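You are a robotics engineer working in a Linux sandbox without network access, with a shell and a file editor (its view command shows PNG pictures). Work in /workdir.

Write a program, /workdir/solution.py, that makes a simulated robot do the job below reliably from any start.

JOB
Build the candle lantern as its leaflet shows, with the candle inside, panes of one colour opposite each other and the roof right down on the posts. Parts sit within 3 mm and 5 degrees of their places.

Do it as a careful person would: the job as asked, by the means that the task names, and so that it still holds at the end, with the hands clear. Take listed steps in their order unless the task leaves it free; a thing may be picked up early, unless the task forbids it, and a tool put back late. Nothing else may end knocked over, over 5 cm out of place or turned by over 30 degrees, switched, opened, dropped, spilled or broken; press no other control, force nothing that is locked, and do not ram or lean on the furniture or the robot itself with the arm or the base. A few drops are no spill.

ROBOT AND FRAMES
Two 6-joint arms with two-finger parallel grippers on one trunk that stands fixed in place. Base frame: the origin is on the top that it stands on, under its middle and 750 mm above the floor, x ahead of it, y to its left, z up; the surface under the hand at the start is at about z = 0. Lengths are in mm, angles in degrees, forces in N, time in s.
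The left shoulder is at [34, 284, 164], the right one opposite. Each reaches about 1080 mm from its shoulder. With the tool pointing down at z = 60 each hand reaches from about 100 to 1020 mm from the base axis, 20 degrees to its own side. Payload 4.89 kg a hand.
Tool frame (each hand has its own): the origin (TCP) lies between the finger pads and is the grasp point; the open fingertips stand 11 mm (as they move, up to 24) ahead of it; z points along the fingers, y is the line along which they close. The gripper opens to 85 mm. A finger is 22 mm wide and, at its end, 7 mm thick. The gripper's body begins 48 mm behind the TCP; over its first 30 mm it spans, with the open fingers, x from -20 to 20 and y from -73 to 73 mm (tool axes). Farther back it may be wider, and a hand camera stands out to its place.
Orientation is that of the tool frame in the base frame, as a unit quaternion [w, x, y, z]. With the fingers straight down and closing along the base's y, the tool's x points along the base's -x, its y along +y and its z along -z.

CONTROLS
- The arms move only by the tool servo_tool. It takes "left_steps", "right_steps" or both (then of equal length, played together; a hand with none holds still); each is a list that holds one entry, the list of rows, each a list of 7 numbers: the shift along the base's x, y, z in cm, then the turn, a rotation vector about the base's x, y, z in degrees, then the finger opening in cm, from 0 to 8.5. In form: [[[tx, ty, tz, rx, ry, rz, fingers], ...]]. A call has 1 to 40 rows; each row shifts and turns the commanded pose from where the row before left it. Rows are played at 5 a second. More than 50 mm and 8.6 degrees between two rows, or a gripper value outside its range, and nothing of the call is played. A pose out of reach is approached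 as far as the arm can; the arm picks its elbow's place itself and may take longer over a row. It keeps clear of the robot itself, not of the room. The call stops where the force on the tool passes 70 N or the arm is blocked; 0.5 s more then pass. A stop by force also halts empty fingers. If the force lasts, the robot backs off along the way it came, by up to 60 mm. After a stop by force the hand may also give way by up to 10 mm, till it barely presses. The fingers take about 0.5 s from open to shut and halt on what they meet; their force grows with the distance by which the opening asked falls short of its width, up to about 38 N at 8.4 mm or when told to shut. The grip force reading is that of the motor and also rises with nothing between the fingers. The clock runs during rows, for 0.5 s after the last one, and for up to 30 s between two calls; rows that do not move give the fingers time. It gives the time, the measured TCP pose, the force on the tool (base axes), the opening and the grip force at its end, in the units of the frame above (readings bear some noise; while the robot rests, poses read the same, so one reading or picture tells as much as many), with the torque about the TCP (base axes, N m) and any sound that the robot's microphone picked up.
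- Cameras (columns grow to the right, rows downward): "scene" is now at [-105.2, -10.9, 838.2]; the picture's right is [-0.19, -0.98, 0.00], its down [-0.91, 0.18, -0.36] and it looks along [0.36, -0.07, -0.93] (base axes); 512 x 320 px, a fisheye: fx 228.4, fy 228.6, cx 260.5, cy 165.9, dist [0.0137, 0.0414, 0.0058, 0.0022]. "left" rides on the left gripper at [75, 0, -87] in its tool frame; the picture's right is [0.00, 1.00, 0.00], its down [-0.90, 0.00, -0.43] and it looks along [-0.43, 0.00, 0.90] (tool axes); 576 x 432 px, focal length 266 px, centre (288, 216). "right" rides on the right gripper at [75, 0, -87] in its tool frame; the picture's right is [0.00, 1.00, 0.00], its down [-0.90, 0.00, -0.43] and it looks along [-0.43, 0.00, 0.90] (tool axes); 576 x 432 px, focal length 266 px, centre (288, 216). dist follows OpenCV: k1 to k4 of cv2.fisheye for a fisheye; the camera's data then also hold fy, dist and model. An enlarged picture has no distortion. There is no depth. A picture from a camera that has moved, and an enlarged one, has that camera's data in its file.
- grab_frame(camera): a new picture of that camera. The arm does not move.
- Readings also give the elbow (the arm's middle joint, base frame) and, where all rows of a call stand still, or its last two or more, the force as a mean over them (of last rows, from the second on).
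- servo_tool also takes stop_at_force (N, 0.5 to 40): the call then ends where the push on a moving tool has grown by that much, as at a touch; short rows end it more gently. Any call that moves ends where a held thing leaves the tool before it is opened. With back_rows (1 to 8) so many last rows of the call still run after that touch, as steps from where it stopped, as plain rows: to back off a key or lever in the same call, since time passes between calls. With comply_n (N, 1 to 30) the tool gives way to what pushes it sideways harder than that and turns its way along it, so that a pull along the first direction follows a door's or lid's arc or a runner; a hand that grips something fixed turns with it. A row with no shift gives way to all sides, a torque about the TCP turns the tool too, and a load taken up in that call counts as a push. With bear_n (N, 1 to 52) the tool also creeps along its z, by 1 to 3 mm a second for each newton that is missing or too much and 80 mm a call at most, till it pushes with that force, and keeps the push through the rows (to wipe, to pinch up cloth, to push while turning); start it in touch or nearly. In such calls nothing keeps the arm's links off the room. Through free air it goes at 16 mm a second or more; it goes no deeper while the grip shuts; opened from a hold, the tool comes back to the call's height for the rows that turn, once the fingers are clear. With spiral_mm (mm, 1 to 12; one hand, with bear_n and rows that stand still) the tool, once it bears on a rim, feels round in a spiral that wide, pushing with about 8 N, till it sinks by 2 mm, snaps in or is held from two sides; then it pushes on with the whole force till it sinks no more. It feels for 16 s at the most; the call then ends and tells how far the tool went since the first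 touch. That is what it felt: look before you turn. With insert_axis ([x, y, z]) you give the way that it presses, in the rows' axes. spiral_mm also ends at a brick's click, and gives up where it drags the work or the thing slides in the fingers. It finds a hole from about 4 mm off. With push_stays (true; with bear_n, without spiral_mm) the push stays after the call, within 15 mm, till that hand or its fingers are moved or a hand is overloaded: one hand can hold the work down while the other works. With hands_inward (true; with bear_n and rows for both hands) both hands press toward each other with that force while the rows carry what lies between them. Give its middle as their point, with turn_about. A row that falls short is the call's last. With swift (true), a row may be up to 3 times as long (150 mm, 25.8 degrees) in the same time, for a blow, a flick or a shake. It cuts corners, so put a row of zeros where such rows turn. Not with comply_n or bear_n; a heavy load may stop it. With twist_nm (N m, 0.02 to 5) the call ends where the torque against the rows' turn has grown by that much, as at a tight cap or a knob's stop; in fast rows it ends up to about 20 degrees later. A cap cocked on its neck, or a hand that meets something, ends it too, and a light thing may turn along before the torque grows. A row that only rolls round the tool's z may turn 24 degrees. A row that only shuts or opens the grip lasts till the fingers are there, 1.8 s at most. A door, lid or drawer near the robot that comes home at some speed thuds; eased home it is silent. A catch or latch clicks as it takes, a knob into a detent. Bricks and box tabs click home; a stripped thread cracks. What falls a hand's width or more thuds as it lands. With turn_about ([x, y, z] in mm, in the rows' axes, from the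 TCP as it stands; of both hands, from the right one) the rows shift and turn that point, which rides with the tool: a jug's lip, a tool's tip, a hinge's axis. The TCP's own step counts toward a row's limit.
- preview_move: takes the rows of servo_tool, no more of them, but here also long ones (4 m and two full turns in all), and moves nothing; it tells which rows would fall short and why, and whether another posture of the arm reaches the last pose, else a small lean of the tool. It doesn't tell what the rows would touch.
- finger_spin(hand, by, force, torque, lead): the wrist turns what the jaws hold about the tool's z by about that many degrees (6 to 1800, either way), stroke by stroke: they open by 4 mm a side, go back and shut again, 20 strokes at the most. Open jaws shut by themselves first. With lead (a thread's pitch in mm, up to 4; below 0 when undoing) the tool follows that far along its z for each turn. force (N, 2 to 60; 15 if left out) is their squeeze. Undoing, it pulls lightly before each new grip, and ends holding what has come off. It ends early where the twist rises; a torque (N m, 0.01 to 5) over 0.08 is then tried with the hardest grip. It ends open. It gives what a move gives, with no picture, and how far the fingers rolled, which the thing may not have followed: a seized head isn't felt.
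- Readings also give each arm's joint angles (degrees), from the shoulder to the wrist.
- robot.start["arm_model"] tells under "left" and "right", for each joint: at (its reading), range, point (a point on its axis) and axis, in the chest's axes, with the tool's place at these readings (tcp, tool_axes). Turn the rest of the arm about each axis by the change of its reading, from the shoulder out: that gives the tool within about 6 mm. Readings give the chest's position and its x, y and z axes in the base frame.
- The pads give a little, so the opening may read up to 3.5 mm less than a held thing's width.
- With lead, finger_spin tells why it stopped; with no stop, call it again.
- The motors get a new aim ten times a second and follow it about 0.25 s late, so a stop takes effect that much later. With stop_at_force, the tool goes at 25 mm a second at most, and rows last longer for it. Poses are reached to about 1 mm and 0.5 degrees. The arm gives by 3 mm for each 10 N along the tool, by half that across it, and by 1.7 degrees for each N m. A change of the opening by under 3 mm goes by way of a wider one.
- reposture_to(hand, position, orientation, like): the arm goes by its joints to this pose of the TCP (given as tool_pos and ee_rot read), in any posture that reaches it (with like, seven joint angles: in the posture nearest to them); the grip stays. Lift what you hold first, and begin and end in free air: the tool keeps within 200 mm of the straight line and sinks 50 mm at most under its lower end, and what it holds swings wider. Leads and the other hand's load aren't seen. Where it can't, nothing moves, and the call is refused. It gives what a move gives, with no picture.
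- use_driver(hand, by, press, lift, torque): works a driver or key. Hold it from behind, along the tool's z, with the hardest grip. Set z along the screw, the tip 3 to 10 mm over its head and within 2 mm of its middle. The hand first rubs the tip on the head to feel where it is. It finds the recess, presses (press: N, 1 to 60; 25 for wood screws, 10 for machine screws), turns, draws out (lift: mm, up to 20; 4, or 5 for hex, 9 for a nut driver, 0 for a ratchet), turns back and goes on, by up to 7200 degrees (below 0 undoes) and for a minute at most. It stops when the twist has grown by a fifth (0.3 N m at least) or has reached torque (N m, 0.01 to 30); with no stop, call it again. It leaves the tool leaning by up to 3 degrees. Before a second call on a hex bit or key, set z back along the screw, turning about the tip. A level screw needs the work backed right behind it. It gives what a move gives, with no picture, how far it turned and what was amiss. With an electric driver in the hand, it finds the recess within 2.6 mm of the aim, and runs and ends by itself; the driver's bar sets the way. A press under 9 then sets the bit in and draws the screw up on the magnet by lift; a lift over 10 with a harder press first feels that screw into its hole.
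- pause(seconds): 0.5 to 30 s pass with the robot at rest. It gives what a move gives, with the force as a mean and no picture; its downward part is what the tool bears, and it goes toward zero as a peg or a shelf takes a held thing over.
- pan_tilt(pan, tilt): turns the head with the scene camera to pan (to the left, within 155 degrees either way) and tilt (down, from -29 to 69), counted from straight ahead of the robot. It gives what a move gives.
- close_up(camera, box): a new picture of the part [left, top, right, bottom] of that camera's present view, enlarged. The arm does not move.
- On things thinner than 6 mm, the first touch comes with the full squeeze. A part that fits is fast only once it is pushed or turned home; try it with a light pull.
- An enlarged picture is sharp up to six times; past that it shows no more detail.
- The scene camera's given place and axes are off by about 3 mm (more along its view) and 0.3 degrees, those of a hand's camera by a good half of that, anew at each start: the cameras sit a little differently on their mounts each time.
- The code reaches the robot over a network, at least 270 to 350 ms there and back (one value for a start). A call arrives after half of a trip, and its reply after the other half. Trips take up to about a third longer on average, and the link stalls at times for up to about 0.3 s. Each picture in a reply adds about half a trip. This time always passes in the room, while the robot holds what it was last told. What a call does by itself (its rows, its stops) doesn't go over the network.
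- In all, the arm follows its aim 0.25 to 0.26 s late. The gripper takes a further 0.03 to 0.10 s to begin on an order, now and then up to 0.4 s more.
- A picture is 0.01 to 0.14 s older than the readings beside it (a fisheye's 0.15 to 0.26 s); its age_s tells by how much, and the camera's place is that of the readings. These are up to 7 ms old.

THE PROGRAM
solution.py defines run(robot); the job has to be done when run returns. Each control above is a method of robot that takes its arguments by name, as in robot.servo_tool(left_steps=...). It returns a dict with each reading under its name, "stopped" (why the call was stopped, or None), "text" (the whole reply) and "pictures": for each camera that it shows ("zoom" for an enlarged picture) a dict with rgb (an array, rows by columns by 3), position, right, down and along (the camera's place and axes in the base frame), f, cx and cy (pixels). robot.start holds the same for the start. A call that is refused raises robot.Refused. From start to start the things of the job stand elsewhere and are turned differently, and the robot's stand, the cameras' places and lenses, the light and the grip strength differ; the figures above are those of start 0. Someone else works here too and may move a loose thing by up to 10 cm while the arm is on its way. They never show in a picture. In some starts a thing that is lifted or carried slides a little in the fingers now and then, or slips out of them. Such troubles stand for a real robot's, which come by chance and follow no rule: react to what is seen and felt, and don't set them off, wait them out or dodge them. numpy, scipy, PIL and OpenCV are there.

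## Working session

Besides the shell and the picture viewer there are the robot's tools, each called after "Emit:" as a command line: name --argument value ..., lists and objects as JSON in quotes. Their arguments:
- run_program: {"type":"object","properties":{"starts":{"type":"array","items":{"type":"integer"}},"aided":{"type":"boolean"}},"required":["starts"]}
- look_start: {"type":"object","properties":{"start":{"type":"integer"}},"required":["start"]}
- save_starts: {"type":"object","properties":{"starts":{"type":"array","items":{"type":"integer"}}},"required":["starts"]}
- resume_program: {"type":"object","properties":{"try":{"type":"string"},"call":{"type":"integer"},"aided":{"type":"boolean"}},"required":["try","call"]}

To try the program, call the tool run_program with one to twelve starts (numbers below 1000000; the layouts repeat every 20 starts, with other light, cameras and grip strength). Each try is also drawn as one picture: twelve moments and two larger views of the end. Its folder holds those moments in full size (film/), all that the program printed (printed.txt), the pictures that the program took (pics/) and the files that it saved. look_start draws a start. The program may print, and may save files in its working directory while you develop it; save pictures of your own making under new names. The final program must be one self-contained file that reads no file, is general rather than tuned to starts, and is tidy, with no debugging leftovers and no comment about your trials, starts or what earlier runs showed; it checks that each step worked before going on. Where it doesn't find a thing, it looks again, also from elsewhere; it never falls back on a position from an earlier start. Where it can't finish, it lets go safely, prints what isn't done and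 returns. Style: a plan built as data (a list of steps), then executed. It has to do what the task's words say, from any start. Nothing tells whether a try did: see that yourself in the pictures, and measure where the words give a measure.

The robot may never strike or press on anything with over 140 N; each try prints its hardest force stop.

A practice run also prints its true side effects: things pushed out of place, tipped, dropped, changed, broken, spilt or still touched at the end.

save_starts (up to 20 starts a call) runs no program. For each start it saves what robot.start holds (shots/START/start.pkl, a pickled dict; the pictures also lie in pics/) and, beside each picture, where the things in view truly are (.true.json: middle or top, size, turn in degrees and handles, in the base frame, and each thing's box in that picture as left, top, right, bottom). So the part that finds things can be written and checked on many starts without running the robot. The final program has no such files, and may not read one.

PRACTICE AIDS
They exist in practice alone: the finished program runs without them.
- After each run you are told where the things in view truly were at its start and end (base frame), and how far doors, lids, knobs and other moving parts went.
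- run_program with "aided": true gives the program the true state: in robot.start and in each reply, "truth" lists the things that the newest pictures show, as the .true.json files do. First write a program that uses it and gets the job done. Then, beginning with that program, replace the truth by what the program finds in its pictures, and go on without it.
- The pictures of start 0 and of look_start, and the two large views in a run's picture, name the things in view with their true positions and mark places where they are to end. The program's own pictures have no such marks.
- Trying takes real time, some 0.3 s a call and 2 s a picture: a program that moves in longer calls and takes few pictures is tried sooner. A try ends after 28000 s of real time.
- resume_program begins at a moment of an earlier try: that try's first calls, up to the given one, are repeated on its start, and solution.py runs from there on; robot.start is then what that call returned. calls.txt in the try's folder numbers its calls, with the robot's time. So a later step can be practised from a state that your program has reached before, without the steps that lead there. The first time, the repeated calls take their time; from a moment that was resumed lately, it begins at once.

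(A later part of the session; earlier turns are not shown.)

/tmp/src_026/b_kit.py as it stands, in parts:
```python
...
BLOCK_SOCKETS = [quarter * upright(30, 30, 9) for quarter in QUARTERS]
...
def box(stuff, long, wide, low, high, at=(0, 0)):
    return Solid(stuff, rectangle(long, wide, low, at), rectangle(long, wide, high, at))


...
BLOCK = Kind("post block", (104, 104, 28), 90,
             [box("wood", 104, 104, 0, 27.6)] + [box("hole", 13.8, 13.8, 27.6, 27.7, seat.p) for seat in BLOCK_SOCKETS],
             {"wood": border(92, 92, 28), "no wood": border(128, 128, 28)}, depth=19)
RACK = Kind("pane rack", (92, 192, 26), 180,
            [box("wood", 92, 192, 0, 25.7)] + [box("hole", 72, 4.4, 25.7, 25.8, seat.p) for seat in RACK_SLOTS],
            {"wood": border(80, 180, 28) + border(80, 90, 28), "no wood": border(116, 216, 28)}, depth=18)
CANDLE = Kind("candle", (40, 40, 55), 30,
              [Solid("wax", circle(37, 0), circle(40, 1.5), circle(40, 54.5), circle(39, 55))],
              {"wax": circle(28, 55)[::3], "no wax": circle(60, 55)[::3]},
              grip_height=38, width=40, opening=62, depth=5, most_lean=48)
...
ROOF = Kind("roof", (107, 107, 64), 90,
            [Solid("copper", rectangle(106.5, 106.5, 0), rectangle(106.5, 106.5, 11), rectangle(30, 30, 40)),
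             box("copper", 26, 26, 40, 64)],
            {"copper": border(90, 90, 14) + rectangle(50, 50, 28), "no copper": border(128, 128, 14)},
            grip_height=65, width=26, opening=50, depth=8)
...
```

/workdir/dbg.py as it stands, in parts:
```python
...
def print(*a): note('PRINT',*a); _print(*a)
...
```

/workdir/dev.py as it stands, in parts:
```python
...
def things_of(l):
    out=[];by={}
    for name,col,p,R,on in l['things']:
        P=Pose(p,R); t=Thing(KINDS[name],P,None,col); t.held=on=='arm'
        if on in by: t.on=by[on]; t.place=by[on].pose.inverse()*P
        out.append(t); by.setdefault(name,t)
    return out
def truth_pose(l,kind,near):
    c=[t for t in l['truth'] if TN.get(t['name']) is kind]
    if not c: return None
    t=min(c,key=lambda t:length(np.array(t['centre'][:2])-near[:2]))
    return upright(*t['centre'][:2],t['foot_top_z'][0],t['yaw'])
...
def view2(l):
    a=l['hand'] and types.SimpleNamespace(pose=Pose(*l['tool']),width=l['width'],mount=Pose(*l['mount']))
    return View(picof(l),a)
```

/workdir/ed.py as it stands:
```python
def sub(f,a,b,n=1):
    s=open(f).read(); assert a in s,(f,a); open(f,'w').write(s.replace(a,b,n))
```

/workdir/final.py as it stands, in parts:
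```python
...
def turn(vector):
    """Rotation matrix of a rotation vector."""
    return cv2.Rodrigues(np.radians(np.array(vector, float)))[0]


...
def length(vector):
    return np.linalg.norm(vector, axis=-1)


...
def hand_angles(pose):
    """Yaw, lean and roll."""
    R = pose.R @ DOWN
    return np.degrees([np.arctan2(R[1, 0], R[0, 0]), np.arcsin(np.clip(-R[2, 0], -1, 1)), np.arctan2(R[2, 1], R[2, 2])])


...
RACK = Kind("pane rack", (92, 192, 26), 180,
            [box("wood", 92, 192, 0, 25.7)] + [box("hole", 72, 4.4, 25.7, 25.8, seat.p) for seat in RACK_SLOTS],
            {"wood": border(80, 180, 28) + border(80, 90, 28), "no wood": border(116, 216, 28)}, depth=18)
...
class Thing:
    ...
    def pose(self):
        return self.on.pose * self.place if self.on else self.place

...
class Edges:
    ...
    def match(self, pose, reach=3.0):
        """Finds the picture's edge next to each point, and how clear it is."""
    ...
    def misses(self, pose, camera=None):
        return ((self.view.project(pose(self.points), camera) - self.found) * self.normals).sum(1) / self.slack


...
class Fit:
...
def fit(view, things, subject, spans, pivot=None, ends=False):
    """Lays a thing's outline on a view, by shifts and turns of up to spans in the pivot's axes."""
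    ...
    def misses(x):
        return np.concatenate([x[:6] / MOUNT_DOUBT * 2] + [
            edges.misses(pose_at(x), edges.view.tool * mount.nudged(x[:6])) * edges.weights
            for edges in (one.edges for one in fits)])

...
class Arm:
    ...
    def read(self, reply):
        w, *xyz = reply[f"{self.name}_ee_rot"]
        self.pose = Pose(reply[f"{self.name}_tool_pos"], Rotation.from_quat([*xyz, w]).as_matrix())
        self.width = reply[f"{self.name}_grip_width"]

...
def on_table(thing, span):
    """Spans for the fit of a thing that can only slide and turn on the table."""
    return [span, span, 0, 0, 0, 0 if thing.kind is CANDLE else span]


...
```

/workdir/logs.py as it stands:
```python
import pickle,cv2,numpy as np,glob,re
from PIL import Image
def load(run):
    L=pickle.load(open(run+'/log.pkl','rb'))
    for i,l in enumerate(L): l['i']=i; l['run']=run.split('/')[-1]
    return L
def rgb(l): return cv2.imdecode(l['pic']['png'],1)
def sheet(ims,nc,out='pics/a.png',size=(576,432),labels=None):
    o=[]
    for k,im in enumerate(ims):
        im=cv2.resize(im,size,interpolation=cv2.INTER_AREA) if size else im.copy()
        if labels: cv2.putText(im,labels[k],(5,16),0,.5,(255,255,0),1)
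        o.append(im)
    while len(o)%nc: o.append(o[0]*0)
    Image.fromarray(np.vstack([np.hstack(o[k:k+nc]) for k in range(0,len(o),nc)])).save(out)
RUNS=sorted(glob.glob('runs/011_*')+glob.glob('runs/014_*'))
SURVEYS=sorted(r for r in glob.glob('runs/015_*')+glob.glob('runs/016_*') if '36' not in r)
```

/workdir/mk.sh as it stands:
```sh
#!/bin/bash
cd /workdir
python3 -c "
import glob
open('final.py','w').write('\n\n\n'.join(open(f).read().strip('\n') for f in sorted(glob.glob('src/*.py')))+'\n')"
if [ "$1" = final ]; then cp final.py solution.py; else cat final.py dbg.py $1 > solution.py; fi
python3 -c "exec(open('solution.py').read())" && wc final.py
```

View /workdir/pics/a.png

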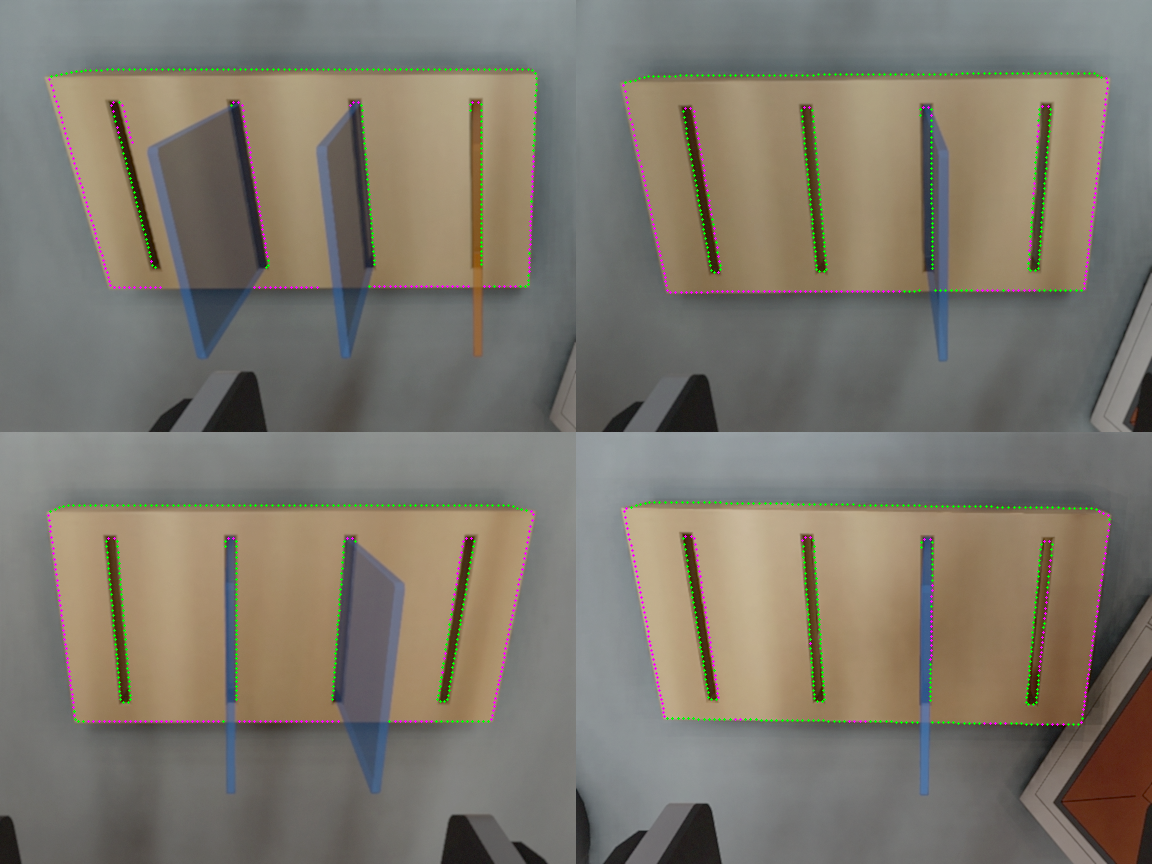

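```bash
cd /workdir && cat > t39.py <<'EOF'
exec(open('dev.py').read())
import sys,re
for r in sorted(glob.glob('runs/029_*')+glob.glob('runs/026_*')):
    L=load(r); idx=[int(m[1]) for m in re.finditer(r'\[(\d+) t=\d+\]  track take  rack',open(r+'/notes.txt').read())]
    res=[]
    for i in idx[-2:]:
        l=L[i]; T=things_of(l); part=[t for t in T if t.kind is RACK][0]; v=view2(l)
        f=fit(v,T,part,on_table(part,2)); e=f.edges; e.match(f.pose,5); d=length(f.pose(e.points)-v.camera.p)
        m=-e.misses(f.pose)*e.slack*d/v.f; w=e.weights>.5; P=e.points
        wood=(e.stuffs=='wood')&w; hole=(e.stuffs=='hole')&w
        ends=[np.median(m[wood&(P[:,1]*s>95.5)]) for s in(1,-1)]; sides=[np.median(m[wood&(P[:,0]*s>45.5)&(abs(P[:,1])<90)]) for s in(1,-1)]
        n3=e.normals@np.array([v.camera.R[:,0],v.camera.R[:,1]])@f.pose.R
        slots=[np.mean([np.median((m*np.sign(n3[:,1]))[hole&(abs(P[:,1]-y)<3)&(abs(P[:,0])<33)&(n3[:,1]*s>0)]) for s in(1,-1)]) for y in(-72,72)]
        res.append(f'{l["hand"][0]} sup {f.support:.2f} len+{sum(ends):.1f} wid+{sum(sides):.1f} slots+{slots[1]-slots[0]:.1f}')
    print(r[5:],' | '.join(res),flush=True)
EOF
python3 t39.py 2>/dev/null
```

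```text
026_start136 r sup 0.98 len+0.9 wid+0.5 slots+0.0 | r sup 0.92 len+1.2 wid+0.5 slots+0.1
026_start143 l sup 0.69 len+1.2 wid+1.0 slots+nan
026_start157 r sup 0.76 len+2.0 wid+0.8 slots+0.5 | r sup 0.81 len+1.9 wid+0.9 slots+0.4
026_start161 r sup 0.80 len+1.7 wid+0.9 slots+0.4 | r sup 0.88 len+1.6 wid+0.7 slots+0.4
026_start176 r sup 0.97 len+0.8 wid+0.3 slots+0.1 | r sup 0.98 len+0.8 wid+0.6 slots+-0.0
026_start181 r sup 0.83 len+1.5 wid+0.8 slots+0.3 | r sup 0.90 len+1.4 wid+0.6 slots+0.2
026_start183 l sup 0.85 len+1.3 wid+0.8 slots+0.5 | l sup 0.79 len+1.8 wid+0.7 slots+0.5
026_start188 r sup 0.74 len+1.8 wid+0.9 slots+0.6 | r sup 0.72 len+2.0 wid+0.9 slots+0.6
026_start190 r sup 0.88 len+1.3 wid+0.6 slots+0.2 | l sup 0.84 len+1.6 wid+0.7 slots+0.1
026_start191 r sup 0.93 len+1.1 wid+0.3 slots+0.1 | l sup 0.86 len+1.2 wid+0.3 slots+0.4
026_start196 r sup 0.92 len+1.2 wid+0.6 slots+0.3 | r sup 0.98 len+1.0 wid+0.4 slots+-0.0
026_start197 r sup 0.82 len+1.8 wid+0.7 slots+0.5 | r sup 0.92 len+1.3 wid+0.5 slots+0.0
029_start143 l sup 0.86 len+1.4 wid+0.8 slots+0.4 | l sup 0.85 len+1.4 wid+0.5 slots+0.3
029_start161 r sup 0.80 len+1.8 wid+0.9 slots+0.5 | r sup 0.81 len+1.9 wid+0.9 slots+0.6
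029_start200 r sup 0.83 len+1.8 wid+0.9 slots+0.5 | r sup 0.50 len+1.7 wid+nan slots+0.3
029_start201 r sup 0.77 len+2.1 wid+1.0 slots+0.7 | r sup 0.62 len+2.4 wid+1.1 slots+1.0
029_start202 r sup 0.79 len+2.0 wid+0.8 slots+0.8 | r sup 0.87 len+1.7 wid+0.9 slots+0.3
029_start203 l sup 0.95 len+1.0 wid+0.7 slots+-0.0 | l sup 0.77 len+2.0 wid+0.8 slots+0.5
029_start204 r sup 0.90 len+1.3 wid+0.6 slots+0.3 | r sup 0.95 len+1.3 wid+0.8 slots+0.1
029_start205 r sup 0.98 len+0.9 wid+0.4 slots+0.0 | r sup 0.93 len+1.2 wid+0.7 slots+0.1
029_start206 r sup 0.88 len+1.8 wid+0.8 slots+0.6 | r sup 0.90 len+1.4 wid+0.9 slots+0.2
029_start207 r sup 0.77 len+1.8 wid+0.9 slots+0.6 | r sup 0.87 len+2.1 wid+0.8 slots+0.3
029_start209 r sup 0.87 len+1.6 wid+0.6 slots+0.6 | r sup 0.87 len+1.6 wid+0.7 slots+0.4
029_start212 r sup 0.64 len+1.9 wid+1.0 slots+0.7 | r sup 0.66 len+2.1 wid+1.1 slots+0.7
```

```bash
cd /workdir && cat > /tmp/e.py <<'EOF'
from ed import sub
sub('src/b_kit.py','[box("wood", 92, 192, 0, 25.7)] + [box("hole", 72, 4.4, 25.7, 25.8, seat.p)','[box("wood", 92.5, 193, 0, 26.2)] + [box("hole", 72, 4.4, 26.2, 26.3, seat.p)')
EOF
PYTHONPATH=. python3 /tmp/e.py; python3 t39.py 2>/dev/null; cat > t40.py <<'EOF'
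exec(open('dev.py').read())
import sys,re
for kind,nm in((BLOCK,'block'),(ROOF,' roof'),(CANDLE,'andle')):
  out=[]
  for r in sorted(glob.glob('runs/029_*')):
    L=load(r); idx=[int(m[1]) for m in re.finditer(r'\[(\d+) t=\d+\]  track take '+nm,open(r+'/notes.txt').read()+'')] or [int(m[1]) for m in re.finditer(r'\[(\d+) t=\d+\]  track take'+nm,open(r+'/notes.txt').read())]
    for i in idx[-1:]:
        l=L[i]; T=things_of(l); part=[t for t in T if t.kind is kind][0]; v=view2(l)
        f=fit(v,T,part,on_table(part,2)); e=f.edges; e.match(f.pose,5); d=length(f.pose(e.points)-v.camera.p)
        m=-e.misses(f.pose)*e.slack*d/v.f; w=(e.weights>.5)&(e.stuffs==kind.solids[0].stuff)
        out.append(f'{f.support:.2f}/{np.median(m[w]):+.2f}')
  print(nm,*out)
EOF
python3 t40.py
```

```text
026_start136 r sup 0.98 len+-0.6 wid+-0.3 slots+-0.3 | r sup 0.98 len+-0.4 wid+-0.2 slots+-0.2
026_start143 l sup 0.96 len+-0.3 wid+0.2 slots+nan
026_start157 r sup 0.98 len+0.5 wid+0.0 slots+0.3 | r sup 0.99 len+0.5 wid+0.2 slots+0.1
026_start161 r sup 0.99 len+0.2 wid+0.2 slots+0.0 | r sup 0.98 len+0.1 wid+-0.0 slots+0.0
026_start176 r sup 0.98 len+-0.6 wid+-0.4 slots+-0.1 | r sup 0.98 len+-0.6 wid+-0.2 slots+-0.4
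026_start181 r sup 0.98 len+0.0 wid+0.0 slots+0.0 | r sup 0.98 len+-0.1 wid+-0.1 slots+-0.1
026_start183 l sup 0.98 len+-0.1 wid+0.0 slots+0.2 | l sup 0.98 len+0.3 wid+0.0 slots+0.2
026_start188 r sup 0.95 len+0.4 wid+0.2 slots+0.3 | r sup 0.97 len+0.6 wid+0.2 slots+0.4
026_start190 r sup 0.98 len+-0.3 wid+-0.2 slots+-0.1 | l sup 0.98 len+0.2 wid+-0.1 slots+-0.1
026_start191 r sup 0.98 len+-0.4 wid+-0.4 slots+-0.1 | l sup 0.95 len+-0.3 wid+-0.4 slots+0.0
026_start196 r sup 0.98 len+-0.3 wid+-0.2 slots+-0.1 | r sup 0.98 len+-0.5 wid+-0.4 slots+-0.4
026_start197 r sup 0.98 len+0.3 wid+0.0 slots+0.1 | r sup 0.98 len+-0.2 wid+-0.2 slots+-0.3
029_start143 l sup 0.97 len+-0.1 wid+0.0 slots+0.1 | l sup 0.98 len+0.0 wid+-0.3 slots+0.0
029_start161 r sup 0.98 len+0.4 wid+0.2 slots+0.2 | r sup 0.96 len+0.4 wid+0.1 slots+0.3
029_start200 r sup 0.95 len+0.3 wid+0.2 slots+0.1 | r sup 0.59 len+0.2 wid+nan slots+-0.0
029_start201 r sup 0.96 len+0.6 wid+0.3 slots+0.4 | r sup 0.96 len+1.0 wid+0.5 slots+0.7
029_start202 r sup 0.98 len+0.5 wid+0.2 slots+0.5 | r sup 0.98 len+0.2 wid+0.2 slots+-0.0
029_start203 l sup 0.96 len+-0.5 wid+0.0 slots+-0.4 | l sup 0.95 len+0.5 wid+0.0 slots+0.2
029_start204 r sup 0.98 len+-0.2 wid+-0.1 slots+-0.0 | r sup 0.99 len+-0.2 wid+0.0 slots+-0.2
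029_start205 r sup 0.98 len+-0.6 wid+-0.4 slots+-0.3 | r sup 0.97 len+-0.3 wid+-0.1 slots+-0.3
029_start206 r sup 0.98 len+0.3 wid+0.0 slots+0.4 | r sup 0.98 len+-0.0 wid+0.2 slots+-0.1
029_start207 r sup 0.98 len+0.3 wid+0.1 slots+0.3 | r sup 0.93 len+0.6 wid+0.1 slots+-0.0
029_start209 r sup 0.97 len+0.0 wid+-0.2 slots+0.2 | r sup 0.96 len+0.3 wid+0.1 slots+0.1
029_start212 r sup 0.98 len+0.5 wid+0.4 slots+0.4 | r sup 0.97 len+0.6 wid+0.3 slots+0.4
block 0.91/+0.44 0.94/+0.43 0.84/+0.46 0.92/+0.44 0.88/+0.47 0.88/+0.44 0.74/+0.63 0.69/+0.64 0.97/+0.36 0.90/+0.45 0.96/+0.35 0.95/+0.44
 roof 1.00/+0.17 0.85/+0.18 1.00/+0.25 0.86/+0.09 0.75/+0.18 1.00/+0.16 0.86/+0.09 1.00/+0.17 0.82/+0.18 0.88/+0.25 1.00/+0.08 0.49/+0.16
andle 0.22/-0.04 1.00/+0.12 1.00/+0.24 1.00/+0.16 1.00/+0.00 0.99/+0.04 0.90/+0.00 1.00/+0.08 1.00/+0.00 1.00/+0.08 1.00/+0.00 1.00/+0.16
```

```bash
cd /workdir && cat > /tmp/e.py <<'EOF'
from ed import sub
sub('src/b_kit.py','''[box("wood", 104, 104, 0, 27.6)] + [box("hole", 13.8, 13.8, 27.6, 27.7, seat.p) for seat in BLOCK_SOCKETS],''','''[box("wood", 104.5, 104.5, 0, 28)] + [box("hole", 13.8, 13.8, 28, 28.1, seat.p) for seat in BLOCK_SOCKETS],''')
EOF
PYTHONPATH=. python3 /tmp/e.py; awk 'length>120 {print FILENAME":"FNR": "length}' src/*.py; cat > t41.py <<'EOF'
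exec(open('dev.py').read())
import sys,re
for kind,nm in((BLOCK,'block'),(RACK,' rack')):
  out=[];E=[];S=[]
  for r in sorted(glob.glob('runs/029_*')):
    L=load(r); idx=[int(m[1]) for m in re.finditer(r'\[(\d+) t=\d+\]  track take '+nm,open(r+'/notes.txt').read()+'')]
    for i in idx:
        l=L[i]; T=things_of(l); part=[t for t in T if t.kind is kind][0]; v=view2(l)
        near,far=(fit(v,T,part,on_table(part,s)) for s in(2,11)); f=far if far.support>near.support+.08 else near
        t=truth_pose(l,kind,f.pose.p); S.append(f.support)
        if t: E.append((f.pose.p-t.p)@turn(Z*hand_angles(v.tool)[0]))
  E=np.array(E); print(nm,len(S),np.sort(S)[:6].round(2),np.median(S).round(2),E.mean(0).round(2),E.std(0).round(2),abs(E).max(0).round(2))
EOF
python3 t41.py; cp src/b_kit.py /tmp/b_new.py; cp /tmp/src_026/b_kit.py src/b_kit.py; python3 t41.py; cp /tmp/b_new.py src/b_kit.py
```

```text
block 48 [0.89 0.91 0.92 0.92 0.93 0.93] 0.95 [ 0.11 -0.02  0.  ] [0.6  0.31 0.  ] [1.36 0.91 0.  ]
 rack 53 [0.8  0.83 0.89 0.9  0.91 0.93] 0.97 [0.14 0.01 0.  ] [0.51 0.35 0.  ] [1.16 0.93 0.  ]
block 48 [0.69 0.74 0.79 0.79 0.81 0.83] 0.95 [-0.    0.03  0.  ] [0.61 0.32 0.  ] [1.23 0.98 0.  ]
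 rack 53 [0.56 0.62 0.62 0.62 0.64 0.66] 0.86 [0.06 0.09 0.  ] [0.5  0.35 0.  ] [1.05 1.03 0.  ]
```

```bash
cd /workdir && ./mk.sh final && cp -r src /tmp/src_030 && grep -n -i "truth\|open(\|pickle\|debug\|trial\|start[0-9]" solution.py; md5sum solution.py
```

```text
 1375  8430 68833 final.py
291:        """The step in each edge point's cue, into its solid, at these pixels (trial, point, 2)."""
387:        trials = shares + grid * scales
388:        scores = np.tanh(np.maximum(steps, -0.5) / 2.5) @ edges.shares - 0.08 * (trials ** 2).sum(1)
389:        shares = np.clip(trials[scores.argmax()], -2, 2)
358afdac209d75fce2cdb5b4e39ff0f7  solution.py
```

Emit:
run_program --starts '[1000,1001,1002,1003,1004,1005,1006,1007,1008,1009,1010,1011]'

```text
start 1000: the program ran to its end; ended at 698 s after 443 calls; force stops 0; side effects: none; picture: runs/030_start1000/film.png
truly, at the start (base frame, mm): lantern base middle [313.0, -35.0, 14.0], turned 158.0 degrees; lantern post middle [357.0, 99.0, 69.0], turned -91.0 degrees; lantern post middle [358.0, 159.0, 69.0], turned -91.0 degrees; lantern post middle [298.0, 159.0, 69.0], turned -91.0 degrees; lantern post middle [297.0, 99.0, 69.0], turned -91.0 degrees; lantern pane middle [177.0, -305.0, 56.0], turned -82.0 degrees; lantern pane middle [225.0, -298.0, 56.0], turned -82.0 degrees; lantern pane middle [320.0, -286.0, 56.0], turned -82.0 degrees; lantern pane middle [272.0, -292.0, 56.0], turned -82.0 degrees; lantern candle middle [188.0, -136.0, 28.0], turned -6.0 degrees; lantern roof middle [154.0, 138.0, 32.0], turned 171.0 degrees; lantern leaflet middle [595.0, -35.0, 133.0], turned -89.0 degrees; post block middle [328.0, 129.0, 14.0], turned -91.0 degrees; pane block middle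 [248.0, -295.0, 13.0], turned -82.0 degrees
truly, at the end (base frame, mm): lantern base middle [313.0, -35.0, 14.0], turned 158.0 degrees; lantern post middle [336.0, -87.0, 69.0], turned -113.0 degrees; lantern post middle [262.0, -57.0, 69.0], turned -112.0 degrees; lantern post middle [291.0, 17.0, 69.0], turned -112.0 degrees; lantern post middle [366.0, -13.0, 69.0], turned -112.0 degrees; lantern pane middle [277.0, -21.0, 76.0], turned 68.0 degrees; lantern pane middle [299.0, -72.0, 76.0], turned 158.0 degrees; lantern pane middle [351.0, -51.0, 76.0], turned 68.0 degrees; lantern pane middle [328.0, 2.0, 76.0], turned -22.0 degrees; lantern candle middle [313.0, -35.0, 51.0], turned -21.0 degrees; lantern roof middle [314.0, -35.0, 152.0], turned 68.0 degrees; wick rod middle [369.0, 366.0, 71.0], turned 90.0 degrees; wick rod middle [367.0, 422.0, 71.0], turned 90.0 degrees; wick rod middle [313.0, 368.0, 71.0], turned 90.0 degrees; wick rod middle [311.0, 422.0, 71.0], turned 90.0 degrees; rod block middle [340.0, 395.0, 20.0], turned -90.0 degrees
The lantern is built.

start 1001: the program ran to its end; ended at 819 s after 550 calls; force stops 0; side effects: none; picture: runs/030_start1001/film.png
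truly, at the start (base frame, mm): lantern base middle [224.0, -156.0, 14.0], turned 69.0 degrees; lantern post middle [409.0, 89.0, 69.0], turned -99.0 degrees; lantern post middle [418.0, 148.0, 69.0], turned -99.0 degrees; lantern post middle [359.0, 157.0, 69.0], turned -99.0 degrees; lantern post middle [349.0, 98.0, 69.0], turned -99.0 degrees; lantern pane middle [236.0, -364.0, 56.0], turned -67.0 degrees; lantern pane middle [325.0, -327.0, 56.0], turned -67.0 degrees; lantern pane middle [280.0, -345.0, 56.0], turned -67.0 degrees; lantern candle middle [22.0, -205.0, 28.0], turned -174.0 degrees; lantern roof middle [244.0, 40.0, 32.0], turned -174.0 degrees; lantern leaflet middle [509.0, -206.0, 133.0], turned -81.0 degrees; post block middle [384.0, 123.0, 14.0], turned -99.0 degrees; pane block middle [258.0, -354.0, 13.0], turned -67.0 degrees
truly, at the end (base frame, mm): lantern base middle [224.0, -156.0, 14.0], turned 69.0 degrees; lantern post middle [172.0, -179.0, 69.0], turned 160.0 degrees; lantern post middle [247.0, -208.0, 69.0], turned -111.0 degrees; lantern post middle [201.0, -104.0, 69.0], turned -111.0 degrees; lantern post middle [275.0, -133.0, 69.0], turned -111.0 degrees; lantern pane middle [186.0, -142.0, 76.0], turned -110.0 degrees; lantern candle middle [224.0, -155.0, 51.0], turned 147.0 degrees; lantern roof middle [223.0, -155.0, 152.0], turned 159.0 degrees; wick rod middle [319.0, 316.0, 71.0], turned 90.0 degrees; lantern leaflet middle [509.0, -206.0, 133.0], turned -81.0 degrees; wick rod middle [317.0, 372.0, 71.0], turned 90.0 degrees; wick rod middle [263.0, 318.0, 71.0], turned 90.0 degrees; wick rod middle [261.0, 372.0, 71.0], turned 90.0 degrees; rod block middle [290.0, 345.0, 20.0], turned -90.0 degrees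; post block middle [384.0, 124.0, 14.0], turned -98.0 degrees; pane block middle [290.0, -344.0, 13.0], turned -68.0 degrees
amber pane 1 between the posts: no arm had room for it
The lantern is built.

start 1002: the program ran to its end; ended at 723 s after 439 calls; force stops 0; side effects: none; picture: runs/030_start1002/film.png
truly, at the start (base frame, mm): lantern base middle [387.0, -57.0, 14.0], turned 111.0 degrees; lantern post middle [402.0, 104.0, 69.0], turned -80.0 degrees; lantern post middle [392.0, 163.0, 69.0], turned -80.0 degrees; lantern post middle [333.0, 153.0, 69.0], turned -80.0 degrees; lantern post middle [343.0, 94.0, 69.0], turned -80.0 degrees; lantern pane middle [310.0, -305.0, 56.0], turned -116.0 degrees; lantern pane middle [354.0, -326.0, 56.0], turned -116.0 degrees; lantern pane middle [440.0, -367.0, 56.0], turned -116.0 degrees; lantern pane middle [397.0, -346.0, 56.0], turned -116.0 degrees; lantern candle middle [200.0, -170.0, 28.0], turned 65.0 degrees; lantern roof middle [174.0, 33.0, 32.0], turned 38.0 degrees; wick rod middle [419.0, 316.0, 71.0], turned 90.0 degrees; lantern leaflet middle [610.0, -52.0, 133.0], turned -88.0 degrees; wick rod middle [417.0, 372.0, 71.0], turned 90.0 degrees; post block middle [367.0, 129.0, 14.0], turned -80.0 degrees; wick rod middle [361.0, 372.0, 71.0], turned 90.0 degrees
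truly, at the end (base frame, mm): lantern base middle [387.0, -57.0, 14.0], turned 111.0 degrees; lantern post middle [439.0, -80.0, 69.0], turned -69.0 degrees; lantern post middle [336.0, -34.0, 69.0], turned -69.0 degrees; lantern post middle [364.0, -109.0, 69.0], turned -70.0 degrees; lantern post middle [410.0, -5.0, 69.0], turned -69.0 degrees; lantern pane middle [401.0, -94.0, 76.0], turned -159.0 degrees; lantern pane middle [350.0, -70.0, 76.0], turned 111.0 degrees; lantern candle middle [387.0, -57.0, 51.0], turned 61.0 degrees; lantern roof middle [388.0, -56.0, 152.0], turned 20.0 degrees; wick rod middle [419.0, 316.0, 71.0], turned 90.0 degrees; wick rod middle [417.0, 372.0, 71.0], turned 90.0 degrees; wick rod middle [363.0, 318.0, 71.0], turned 90.0 degrees; wick rod middle [361.0, 372.0, 71.0], turned 90.0 degrees; rod block middle [390.0, 345.0, 20.0], turned -90.0 degrees; pane block middle [375.0, -336.0, 13.0], turned -116.0 degrees; lantern leaflet middle [610.0, -52.0, 133.0], turned -88.0 degrees
The lantern is built.

start 1003: the program ran to its end; ended at 731 s after 439 calls; force stops 0; side effects: none; picture: runs/030_start1003/film.png
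truly, at the start (base frame, mm): lantern base middle [170.0, 19.0, 14.0], turned 77.0 degrees; lantern post middle [348.0, 179.0, 69.0], turned -85.0 degrees; lantern post middle [343.0, 239.0, 69.0], turned -85.0 degrees; lantern post middle [283.0, 234.0, 69.0], turned -85.0 degrees; lantern post middle [288.0, 174.0, 69.0], turned -85.0 degrees; lantern pane middle [171.0, -254.0, 56.0], turned -69.0 degrees; lantern pane middle [216.0, -236.0, 56.0], turned -69.0 degrees; lantern pane middle [305.0, -202.0, 56.0], turned -69.0 degrees; lantern pane middle [261.0, -219.0, 56.0], turned -69.0 degrees; lantern candle middle [51.0, -165.0, 28.0], turned 172.0 degrees; lantern roof middle [174.0, 211.0, 32.0], turned 80.0 degrees; lantern leaflet middle [463.0, -86.0, 133.0], turned -91.0 degrees; post block middle [315.0, 206.0, 14.0], turned -85.0 degrees; pane block middle [238.0, -228.0, 13.0], turned -69.0 degrees; rod block middle [240.0, 445.0, 20.0], turned -90.0 degrees; taper rack leaflet middle [489.0, 670.0, 133.0], turned -90.0 degrees
truly, at the end (base frame, mm): lantern base middle [170.0, 19.0, 14.0], turned 77.0 degrees; lantern post middle [140.0, 67.0, 69.0], turned -104.0 degrees; lantern post middle [218.0, 49.0, 69.0], turned -102.0 degrees; lantern post middle [121.0, -11.0, 69.0], turned -103.0 degrees; lantern post middle [199.0, -29.0, 69.0], turned -103.0 degrees; lantern pane middle [208.0, 10.0, 76.0], turned -103.0 degrees; lantern pane middle [160.0, -20.0, 76.0], turned -13.0 degrees; lantern pane middle [131.0, 27.0, 76.0], turned 77.0 degrees; lantern pane middle [178.0, 57.0, 76.0], turned -13.0 degrees; lantern candle middle [169.0, 19.0, 51.0], turned -123.0 degrees; lantern roof middle [169.0, 18.0, 152.0], turned 167.0 degrees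; wick rod middle [269.0, 416.0, 71.0], turned 90.0 degrees; lantern leaflet middle [463.0, -86.0, 133.0], turned -91.0 degrees; wick rod middle [267.0, 472.0, 71.0], turned 90.0 degrees; wick rod middle [213.0, 418.0, 71.0], turned 90.0 degrees; post block middle [315.0, 205.0, 14.0], turned -85.0 degrees
The lantern is built.

start 1004: the program ran to its end; ended at 703 s after 454 calls; force stops 0; side effects: none; picture: runs/030_start1004/film.png
truly, at the start (base frame, mm): lantern base middle [366.0, -112.0, 14.0], turned -26.0 degrees; lantern post middle [445.0, 103.0, 69.0], turned -66.0 degrees; lantern post middle [420.0, 157.0, 69.0], turned -66.0 degrees; lantern post middle [365.0, 133.0, 69.0], turned -66.0 degrees; lantern post middle [390.0, 78.0, 69.0], turned -66.0 degrees; lantern pane middle [331.0, -300.0, 56.0], turned -96.0 degrees; lantern pane middle [379.0, -305.0, 56.0], turned -96.0 degrees; lantern pane middle [475.0, -315.0, 56.0], turned -96.0 degrees; lantern pane middle [427.0, -310.0, 56.0], turned -96.0 degrees; lantern candle middle [240.0, -192.0, 28.0], turned -146.0 degrees; lantern roof middle [231.0, 112.0, 32.0], turned -84.0 degrees; wick rod middle [419.0, 316.0, 71.0], turned 90.0 degrees; post block middle [405.0, 118.0, 14.0], turned -66.0 degrees; wick rod middle [417.0, 372.0, 71.0], turned 90.0 degrees; lantern leaflet middle [643.0, -101.0, 133.0], turned -88.0 degrees; rod block middle [390.0, 345.0, 20.0], turned -90.0 degrees
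truly, at the end (base frame, mm): lantern base middle [366.0, -112.0, 14.0], turned -26.0 degrees; lantern post middle [385.0, -165.0, 69.0], turned -116.0 degrees; lantern post middle [313.0, -130.0, 69.0], turned -116.0 degrees; lantern post middle [348.0, -58.0, 69.0], turned -116.0 degrees; lantern post middle [420.0, -94.0, 69.0], turned -116.0 degrees; lantern pane middle [331.0, -93.0, 76.0], turned -117.0 degrees; lantern pane middle [349.0, -147.0, 76.0], turned 153.0 degrees; lantern candle middle [367.0, -112.0, 51.0], turned -165.0 degrees; lantern roof middle [367.0, -112.0, 152.0], turned -117.0 degrees; wick rod middle [419.0, 316.0, 71.0], turned 90.0 degrees; wick rod middle [417.0, 372.0, 71.0], turned 90.0 degrees; wick rod middle [363.0, 318.0, 71.0], turned 90.0 degrees; wick rod middle [361.0, 372.0, 71.0], turned 90.0 degrees; rod block middle [390.0, 345.0, 20.0], turned -90.0 degrees; pane block middle [403.0, -308.0, 13.0], turned -96.0 degrees; lantern leaflet middle [643.0, -101.0, 133.0], turned -88.0 degrees
The lantern is built.

start 1005: the program ran to its end; ended at 737 s after 433 calls; force stops 0; side effects: none; picture: runs/030_start1005/film.png
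truly, at the start (base frame, mm): lantern base middle [402.0, -76.0, 14.0], turned -9.0 degrees; lantern post middle [401.0, 164.0, 69.0], turned -127.0 degrees; lantern post middle [437.0, 212.0, 69.0], turned -127.0 degrees; lantern post middle [388.0, 248.0, 69.0], turned -127.0 degrees; lantern post middle [353.0, 200.0, 69.0], turned -127.0 degrees; lantern pane middle [273.0, -253.0, 56.0], turned -78.0 degrees; lantern pane middle [320.0, -243.0, 56.0], turned -78.0 degrees; lantern pane middle [414.0, -223.0, 56.0], turned -78.0 degrees; lantern pane middle [367.0, -233.0, 56.0], turned -78.0 degrees; lantern candle middle [166.0, -104.0, 28.0], turned -80.0 degrees; lantern roof middle [102.0, 112.0, 32.0], turned -1.0 degrees; lantern leaflet middle [587.0, -10.0, 133.0], turned -91.0 degrees; post block middle [395.0, 206.0, 14.0], turned -127.0 degrees; pane block middle [343.0, -238.0, 13.0], turned -78.0 degrees; rod block middle [340.0, 445.0, 20.0], turned -90.0 degrees; taper rack leaflet middle [589.0, 670.0, 133.0], turned -90.0 degrees
truly, at the end (base frame, mm): lantern base middle [402.0, -76.0, 14.0], turned -9.0 degrees; lantern post middle [356.0, -109.0, 69.0], turned -99.0 degrees; lantern post middle [435.0, -122.0, 69.0], turned -99.0 degrees; lantern post middle [448.0, -43.0, 69.0], turned -99.0 degrees; lantern post middle [369.0, -30.0, 69.0], turned -99.0 degrees; lantern pane middle [363.0, -70.0, 76.0], turned 81.0 degrees; lantern pane middle [395.0, -115.0, 76.0], turned -9.0 degrees; lantern pane middle [441.0, -83.0, 76.0], turned 81.0 degrees; lantern pane middle [408.0, -37.0, 76.0], turned -9.0 degrees; lantern candle middle [402.0, -77.0, 51.0], turned -71.0 degrees; lantern roof middle [402.0, -76.0, 152.0], turned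 -99.0 degrees; wick rod middle [369.0, 416.0, 71.0], turned 90.0 degrees; wick rod middle [313.0, 418.0, 71.0], turned 90.0 degrees; wick rod middle [367.0, 472.0, 71.0], turned 90.0 degrees; wick rod middle [311.0, 472.0, 71.0], turned 90.0 degrees; post block middle [394.0, 206.0, 14.0], turned -127.0 degrees
The lantern is built.

start 1006: the program ran to its end; ended at 740 s after 458 calls; force stops 0; side effects: none; picture: runs/030_start1006/film.png
truly, at the start (base frame, mm): lantern base middle [311.0, 25.0, 14.0], turned -13.0 degrees; lantern post middle [410.0, 225.0, 69.0], turned -59.0 degrees; lantern post middle [379.0, 277.0, 69.0], turned -59.0 degrees; lantern post middle [328.0, 245.0, 69.0], turned -59.0 degrees; lantern post middle [359.0, 194.0, 69.0], turned -59.0 degrees; lantern pane middle [334.0, -231.0, 56.0], turned -96.0 degrees; lantern pane middle [382.0, -236.0, 56.0], turned -96.0 degrees; lantern pane middle [477.0, -246.0, 56.0], turned -96.0 degrees; lantern pane middle [429.0, -241.0, 56.0], turned -96.0 degrees; lantern candle middle [251.0, -95.0, 28.0], turned 119.0 degrees; lantern roof middle [148.0, 70.0, 32.0], turned 106.0 degrees; wick rod middle [419.0, 416.0, 71.0], turned 90.0 degrees; wick rod middle [417.0, 472.0, 71.0], turned 90.0 degrees; post block middle [369.0, 235.0, 14.0], turned -59.0 degrees; rod block middle [390.0, 445.0, 20.0], turned -90.0 degrees; pane block middle [405.0, -238.0, 13.0], turned -96.0 degrees
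truly, at the end (base frame, mm): lantern base middle [311.0, 25.0, 14.0], turned -13.0 degrees; lantern post middle [341.0, -22.0, 69.0], turned -103.0 degrees; lantern post middle [281.0, 73.0, 69.0], turned -12.0 degrees; lantern post middle [359.0, 56.0, 69.0], turned -103.0 degrees; lantern post middle [263.0, -5.0, 69.0], turned -103.0 degrees; lantern pane middle [272.0, 33.0, 76.0], turned -103.0 degrees; lantern pane middle [302.0, -13.0, 76.0], turned 167.0 degrees; lantern pane middle [350.0, 17.0, 76.0], turned -103.0 degrees; lantern pane middle [320.0, 65.0, 76.0], turned 167.0 degrees; lantern candle middle [311.0, 26.0, 51.0], turned 118.0 degrees; lantern roof middle [312.0, 25.0, 152.0], turned 78.0 degrees; wick rod middle [419.0, 416.0, 71.0], turned 90.0 degrees; wick rod middle [363.0, 418.0, 71.0], turned 90.0 degrees; wick rod middle [361.0, 472.0, 71.0], turned 90.0 degrees; pane block middle [405.0, -238.0, 13.0], turned -96.0 degrees; post block middle [369.0, 235.0, 14.0], turned -59.0 degrees
roof down on the posts: the roof has moved
The lantern is built.

start 1007: the program ran to its end; ended at 749 s after 453 calls; force stops 0; side effects: none; picture: runs/030_start1007/film.png
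truly, at the start (base frame, mm): lantern base middle [284.0, -32.0, 14.0], turned 49.0 degrees; lantern post middle [413.0, 101.0, 69.0], turned -112.0 degrees; lantern post middle [436.0, 156.0, 69.0], turned -112.0 degrees; lantern post middle [380.0, 179.0, 69.0], turned -112.0 degrees; lantern post middle [358.0, 123.0, 69.0], turned -112.0 degrees; lantern pane middle [288.0, -209.0, 56.0], turned -125.0 degrees; lantern pane middle [328.0, -237.0, 56.0], turned -125.0 degrees; lantern pane middle [407.0, -292.0, 56.0], turned -125.0 degrees; lantern pane middle [367.0, -264.0, 56.0], turned -125.0 degrees; lantern candle middle [160.0, -69.0, 28.0], turned -28.0 degrees; lantern roof middle [143.0, 151.0, 32.0], turned -58.0 degrees; wick rod middle [369.0, 416.0, 71.0], turned 90.0 degrees; post block middle [397.0, 140.0, 14.0], turned -112.0 degrees; wick rod middle [313.0, 418.0, 71.0], turned 90.0 degrees; lantern leaflet middle [585.0, -56.0, 133.0], turned -92.0 degrees; wick rod middle [367.0, 472.0, 71.0], turned 90.0 degrees
truly, at the end (base frame, mm): lantern base middle [284.0, -32.0, 14.0], turned 49.0 degrees; lantern post middle [288.0, -88.0, 69.0], turned -130.0 degrees; lantern post middle [341.0, -28.0, 69.0], turned -130.0 degrees; lantern post middle [280.0, 25.0, 69.0], turned -131.0 degrees; lantern post middle [228.0, -36.0, 69.0], turned -131.0 degrees; lantern pane middle [315.0, -58.0, 76.0], turned -131.0 degrees; lantern pane middle [310.0, -1.0, 76.0], turned 139.0 degrees; lantern pane middle [254.0, -5.0, 76.0], turned -131.0 degrees; lantern pane middle [258.0, -62.0, 76.0], turned 139.0 degrees; lantern candle middle [285.0, -32.0, 51.0], turned -50.0 degrees; lantern roof middle [285.0, -31.0, 152.0], turned -41.0 degrees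; wick rod middle [369.0, 416.0, 71.0], turned 90.0 degrees; wick rod middle [313.0, 418.0, 71.0], turned 90.0 degrees; wick rod middle [367.0, 472.0, 71.0], turned 90.0 degrees; wick rod middle [311.0, 472.0, 71.0], turned 90.0 degrees; pane block middle [347.0, -250.0, 13.0], turned -125.0 degrees
The lantern is built.

start 1008: the program ran to its end; ended at 1114 s after 551 calls; force stops 0; side effects: none; picture: runs/030_start1008/film.png
truly, at the start (base frame, mm): lantern base middle [289.0, -70.0, 14.0], turned 4.0 degrees; lantern post middle [415.0, 142.0, 69.0], turned -97.0 degrees; lantern post middle [422.0, 201.0, 69.0], turned -97.0 degrees; lantern post middle [363.0, 208.0, 69.0], turned -97.0 degrees; lantern post middle [356.0, 149.0, 69.0], turned -97.0 degrees; lantern pane middle [244.0, -309.0, 56.0], turned -63.0 degrees; lantern pane middle [329.0, -265.0, 56.0], turned -63.0 degrees; lantern pane middle [286.0, -287.0, 56.0], turned -63.0 degrees; lantern candle middle [143.0, -149.0, 28.0], turned 76.0 degrees; lantern roof middle [182.0, 98.0, 32.0], turned -7.0 degrees; lantern leaflet middle [542.0, -173.0, 133.0], turned -76.0 degrees; post block middle [389.0, 175.0, 14.0], turned -97.0 degrees; pane block middle [265.0, -298.0, 13.0], turned -63.0 degrees; rod block middle [340.0, 395.0, 20.0], turned -90.0 degrees
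truly, at the end (base frame, mm): lantern base middle [289.0, -70.0, 14.0], turned 4.0 degrees; lantern post middle [331.0, -107.0, 69.0], turned -85.0 degrees; lantern post middle [252.0, -112.0, 69.0], turned -86.0 degrees; lantern post middle [246.0, -33.0, 69.0], turned -86.0 degrees; lantern post middle [326.0, -27.0, 69.0], turned -86.0 degrees; lantern pane middle [285.0, -30.0, 76.0], turned 4.0 degrees; lantern pane middle [328.0, -66.0, 76.0], turned 93.0 degrees; lantern pane middle [292.0, -109.0, 76.0], turned 4.0 degrees; lantern pane middle [330.0, -266.0, 28.0], turned -64.0 degrees; lantern candle middle [288.0, -70.0, 51.0], turned 175.0 degrees; lantern roof middle [182.0, 98.0, 32.0], turned -7.0 degrees; wick rod middle [369.0, 366.0, 71.0], turned 90.0 degrees; wick rod middle [367.0, 422.0, 71.0], turned 90.0 degrees; wick rod middle [313.0, 368.0, 71.0], turned 90.0 degrees; lantern leaflet middle [542.0, -173.0, 133.0], turned -76.0 degrees; wick rod middle [311.0, 422.0, 71.0], turned 90.0 degrees
blue pane 2 between the posts: the right arm stopped short: stopped in row 5 (right hand): the held thing left the tool; the commanded pose is now the measured one
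blue pane 2 between the posts: cannot find the pane
blue pane 2 between the posts: cannot find the pane
blue pane 2 between the posts: cannot find the pane
blue pane 2 between the posts: cannot find the pane
blue pane 2 between the posts: cannot find the pane
Giving up, as it failed 6 times. Not done: blue pane 2 between the posts; roof down on the posts

start 1009: the program ran to its end; ended at 750 s after 458 calls; force stops 0; side effects: none; picture: runs/030_start1009/film.png
truly, at the start (base frame, mm): lantern base middle [412.0, -20.0, 14.0], turned 141.0 degrees; lantern post middle [433.0, 210.0, 69.0], turned -84.0 degrees; lantern post middle [427.0, 270.0, 69.0], turned -84.0 degrees; lantern post middle [368.0, 264.0, 69.0], turned -84.0 degrees; lantern post middle [374.0, 204.0, 69.0], turned -84.0 degrees; lantern pane middle [298.0, -194.0, 56.0], turned -109.0 degrees; lantern pane middle [343.0, -210.0, 56.0], turned -109.0 degrees; lantern pane middle [434.0, -242.0, 56.0], turned -109.0 degrees; lantern pane middle [388.0, -226.0, 56.0], turned -109.0 degrees; lantern candle middle [195.0, -4.0, 28.0], turned 58.0 degrees; lantern roof middle [210.0, 226.0, 32.0], turned -60.0 degrees; wick rod middle [419.0, 416.0, 71.0], turned 90.0 degrees; wick rod middle [363.0, 418.0, 71.0], turned 90.0 degrees; wick rod middle [417.0, 472.0, 71.0], turned 90.0 degrees; lantern leaflet middle [623.0, 13.0, 133.0], turned -85.0 degrees; post block middle [400.0, 237.0, 14.0], turned -84.0 degrees
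truly, at the end (base frame, mm): lantern base middle [412.0, -20.0, 14.0], turned 141.0 degrees; lantern post middle [418.0, -76.0, 69.0], turned -129.0 degrees; lantern post middle [468.0, -14.0, 69.0], turned -129.0 degrees; lantern post middle [406.0, 37.0, 69.0], turned -129.0 degrees; lantern post middle [356.0, -26.0, 69.0], turned -128.0 degrees; lantern pane middle [381.0, 6.0, 76.0], turned -129.0 degrees; lantern pane middle [387.0, -50.0, 76.0], turned 141.0 degrees; lantern pane middle [443.0, -44.0, 76.0], turned -129.0 degrees; lantern pane middle [436.0, 12.0, 76.0], turned 141.0 degrees; lantern candle middle [413.0, -19.0, 51.0], turned 55.0 degrees; lantern roof middle [411.0, -20.0, 152.0], turned -129.0 degrees; wick rod middle [419.0, 416.0, 71.0], turned 90.0 degrees; wick rod middle [363.0, 418.0, 71.0], turned 90.0 degrees; wick rod middle [361.0, 472.0, 71.0], turned 90.0 degrees; post block middle [401.0, 237.0, 14.0], turned -85.0 degrees; pane block middle [364.0, -218.0, 13.0], turned -109.0 degrees
The lantern is built.

start 1010: the program ran to its end; ended at 814 s after 477 calls; force stops 0; side effects: none; picture: runs/030_start1010/film.png
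truly, at the start (base frame, mm): lantern base middle [264.0, -40.0, 14.0], turned -60.0 degrees; lantern post middle [286.0, 106.0, 69.0], turned -88.0 degrees; lantern post middle [283.0, 166.0, 69.0], turned -88.0 degrees; lantern post middle [223.0, 164.0, 69.0], turned -88.0 degrees; lantern post middle [226.0, 104.0, 69.0], turned -88.0 degrees; lantern pane middle [173.0, -242.0, 56.0], turned -97.0 degrees; lantern pane middle [221.0, -248.0, 56.0], turned -97.0 degrees; lantern pane middle [316.0, -259.0, 56.0], turned -97.0 degrees; lantern pane middle [269.0, -253.0, 56.0], turned -97.0 degrees; lantern candle middle [80.0, -68.0, 28.0], turned 102.0 degrees; lantern roof middle [55.0, 129.0, 32.0], turned 166.0 degrees; lantern leaflet middle [473.0, -30.0, 133.0], turned -93.0 degrees; post block middle [255.0, 135.0, 14.0], turned -88.0 degrees; pane block middle [245.0, -250.0, 13.0], turned -97.0 degrees; rod block middle [240.0, 445.0, 20.0], turned -90.0 degrees
truly, at the end (base frame, mm): lantern base middle [264.0, -40.0, 14.0], turned -60.0 degrees; lantern post middle [250.0, -95.0, 69.0], turned -151.0 degrees; lantern post middle [209.0, -25.0, 69.0], turned -150.0 degrees; lantern post middle [278.0, 15.0, 69.0], turned -150.0 degrees; lantern post middle [319.0, -55.0, 69.0], turned -60.0 degrees; lantern pane middle [243.0, -5.0, 76.0], turned 30.0 degrees; lantern pane middle [299.0, -20.0, 76.0], turned 120.0 degrees; lantern pane middle [284.0, -75.0, 76.0], turned -150.0 degrees; lantern pane middle [229.0, -59.0, 76.0], turned -60.0 degrees; lantern candle middle [263.0, -40.0, 51.0], turned 163.0 degrees; lantern roof middle [265.0, -40.0, 152.0], turned 120.0 degrees; wick rod middle [269.0, 416.0, 71.0], turned 90.0 degrees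; wick rod middle [267.0, 472.0, 71.0], turned 90.0 degrees; wick rod middle [213.0, 418.0, 71.0], turned 90.0 degrees; lantern leaflet middle [473.0, -30.0, 133.0], turned -93.0 degrees; wick rod middle [211.0, 472.0, 71.0], turned 90.0 degrees
blue pane 1 between the posts: the pane slid in the fingers
The lantern is built.

start 1011: the program ran to its end; ended at 741 s after 448 calls; force stops 0; side effects: none; picture: runs/030_start1011/film.png
truly, at the start (base frame, mm): lantern base middle [219.0, -89.0, 14.0], turned -140.0 degrees; lantern post middle [355.0, 76.0, 69.0], turned -93.0 degrees; lantern post middle [358.0, 136.0, 69.0], turned -93.0 degrees; lantern post middle [299.0, 140.0, 69.0], turned -93.0 degrees; lantern post middle [295.0, 80.0, 69.0], turned -93.0 degrees; lantern pane middle [226.0, -261.0, 56.0], turned -89.0 degrees; lantern pane middle [274.0, -260.0, 56.0], turned -89.0 degrees; lantern pane middle [370.0, -258.0, 56.0], turned -89.0 degrees; lantern pane middle [322.0, -259.0, 56.0], turned -89.0 degrees; lantern candle middle [118.0, -227.0, 28.0], turned -38.0 degrees; lantern roof middle [170.0, 167.0, 32.0], turned -106.0 degrees; lantern leaflet middle [516.0, -86.0, 133.0], turned -88.0 degrees; post block middle [327.0, 108.0, 14.0], turned -93.0 degrees; wick rod middle [317.0, 422.0, 71.0], turned 90.0 degrees; pane block middle [298.0, -260.0, 13.0], turned -89.0 degrees; wick rod middle [263.0, 368.0, 71.0], turned 90.0 degrees
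truly, at the end (base frame, mm): lantern base middle [219.0, -89.0, 14.0], turned -140.0 degrees; lantern post middle [213.0, -146.0, 69.0], turned -140.0 degrees; lantern post middle [162.0, -84.0, 69.0], turned -140.0 degrees; lantern post middle [224.0, -33.0, 69.0], turned -140.0 degrees; lantern post middle [275.0, -95.0, 69.0], turned -139.0 degrees; lantern pane middle [193.0, -59.0, 76.0], turned 40.0 degrees; lantern pane middle [249.0, -64.0, 76.0], turned 130.0 degrees; lantern pane middle [244.0, -121.0, 76.0], turned -141.0 degrees; lantern candle middle [219.0, -89.0, 51.0], turned 14.0 degrees; lantern roof middle [220.0, -90.0, 152.0], turned -141.0 degrees; wick rod middle [319.0, 366.0, 71.0], turned 90.0 degrees; wick rod middle [317.0, 422.0, 71.0], turned 90.0 degrees; wick rod middle [263.0, 368.0, 71.0], turned 90.0 degrees; wick rod middle [261.0, 422.0, 71.0], turned 90.0 degrees; lantern leaflet middle [516.0, -86.0, 133.0], turned -88.0 degrees; pane block middle [297.0, -260.0, 13.0], turned -89.0 degrees
The lantern is built.
```

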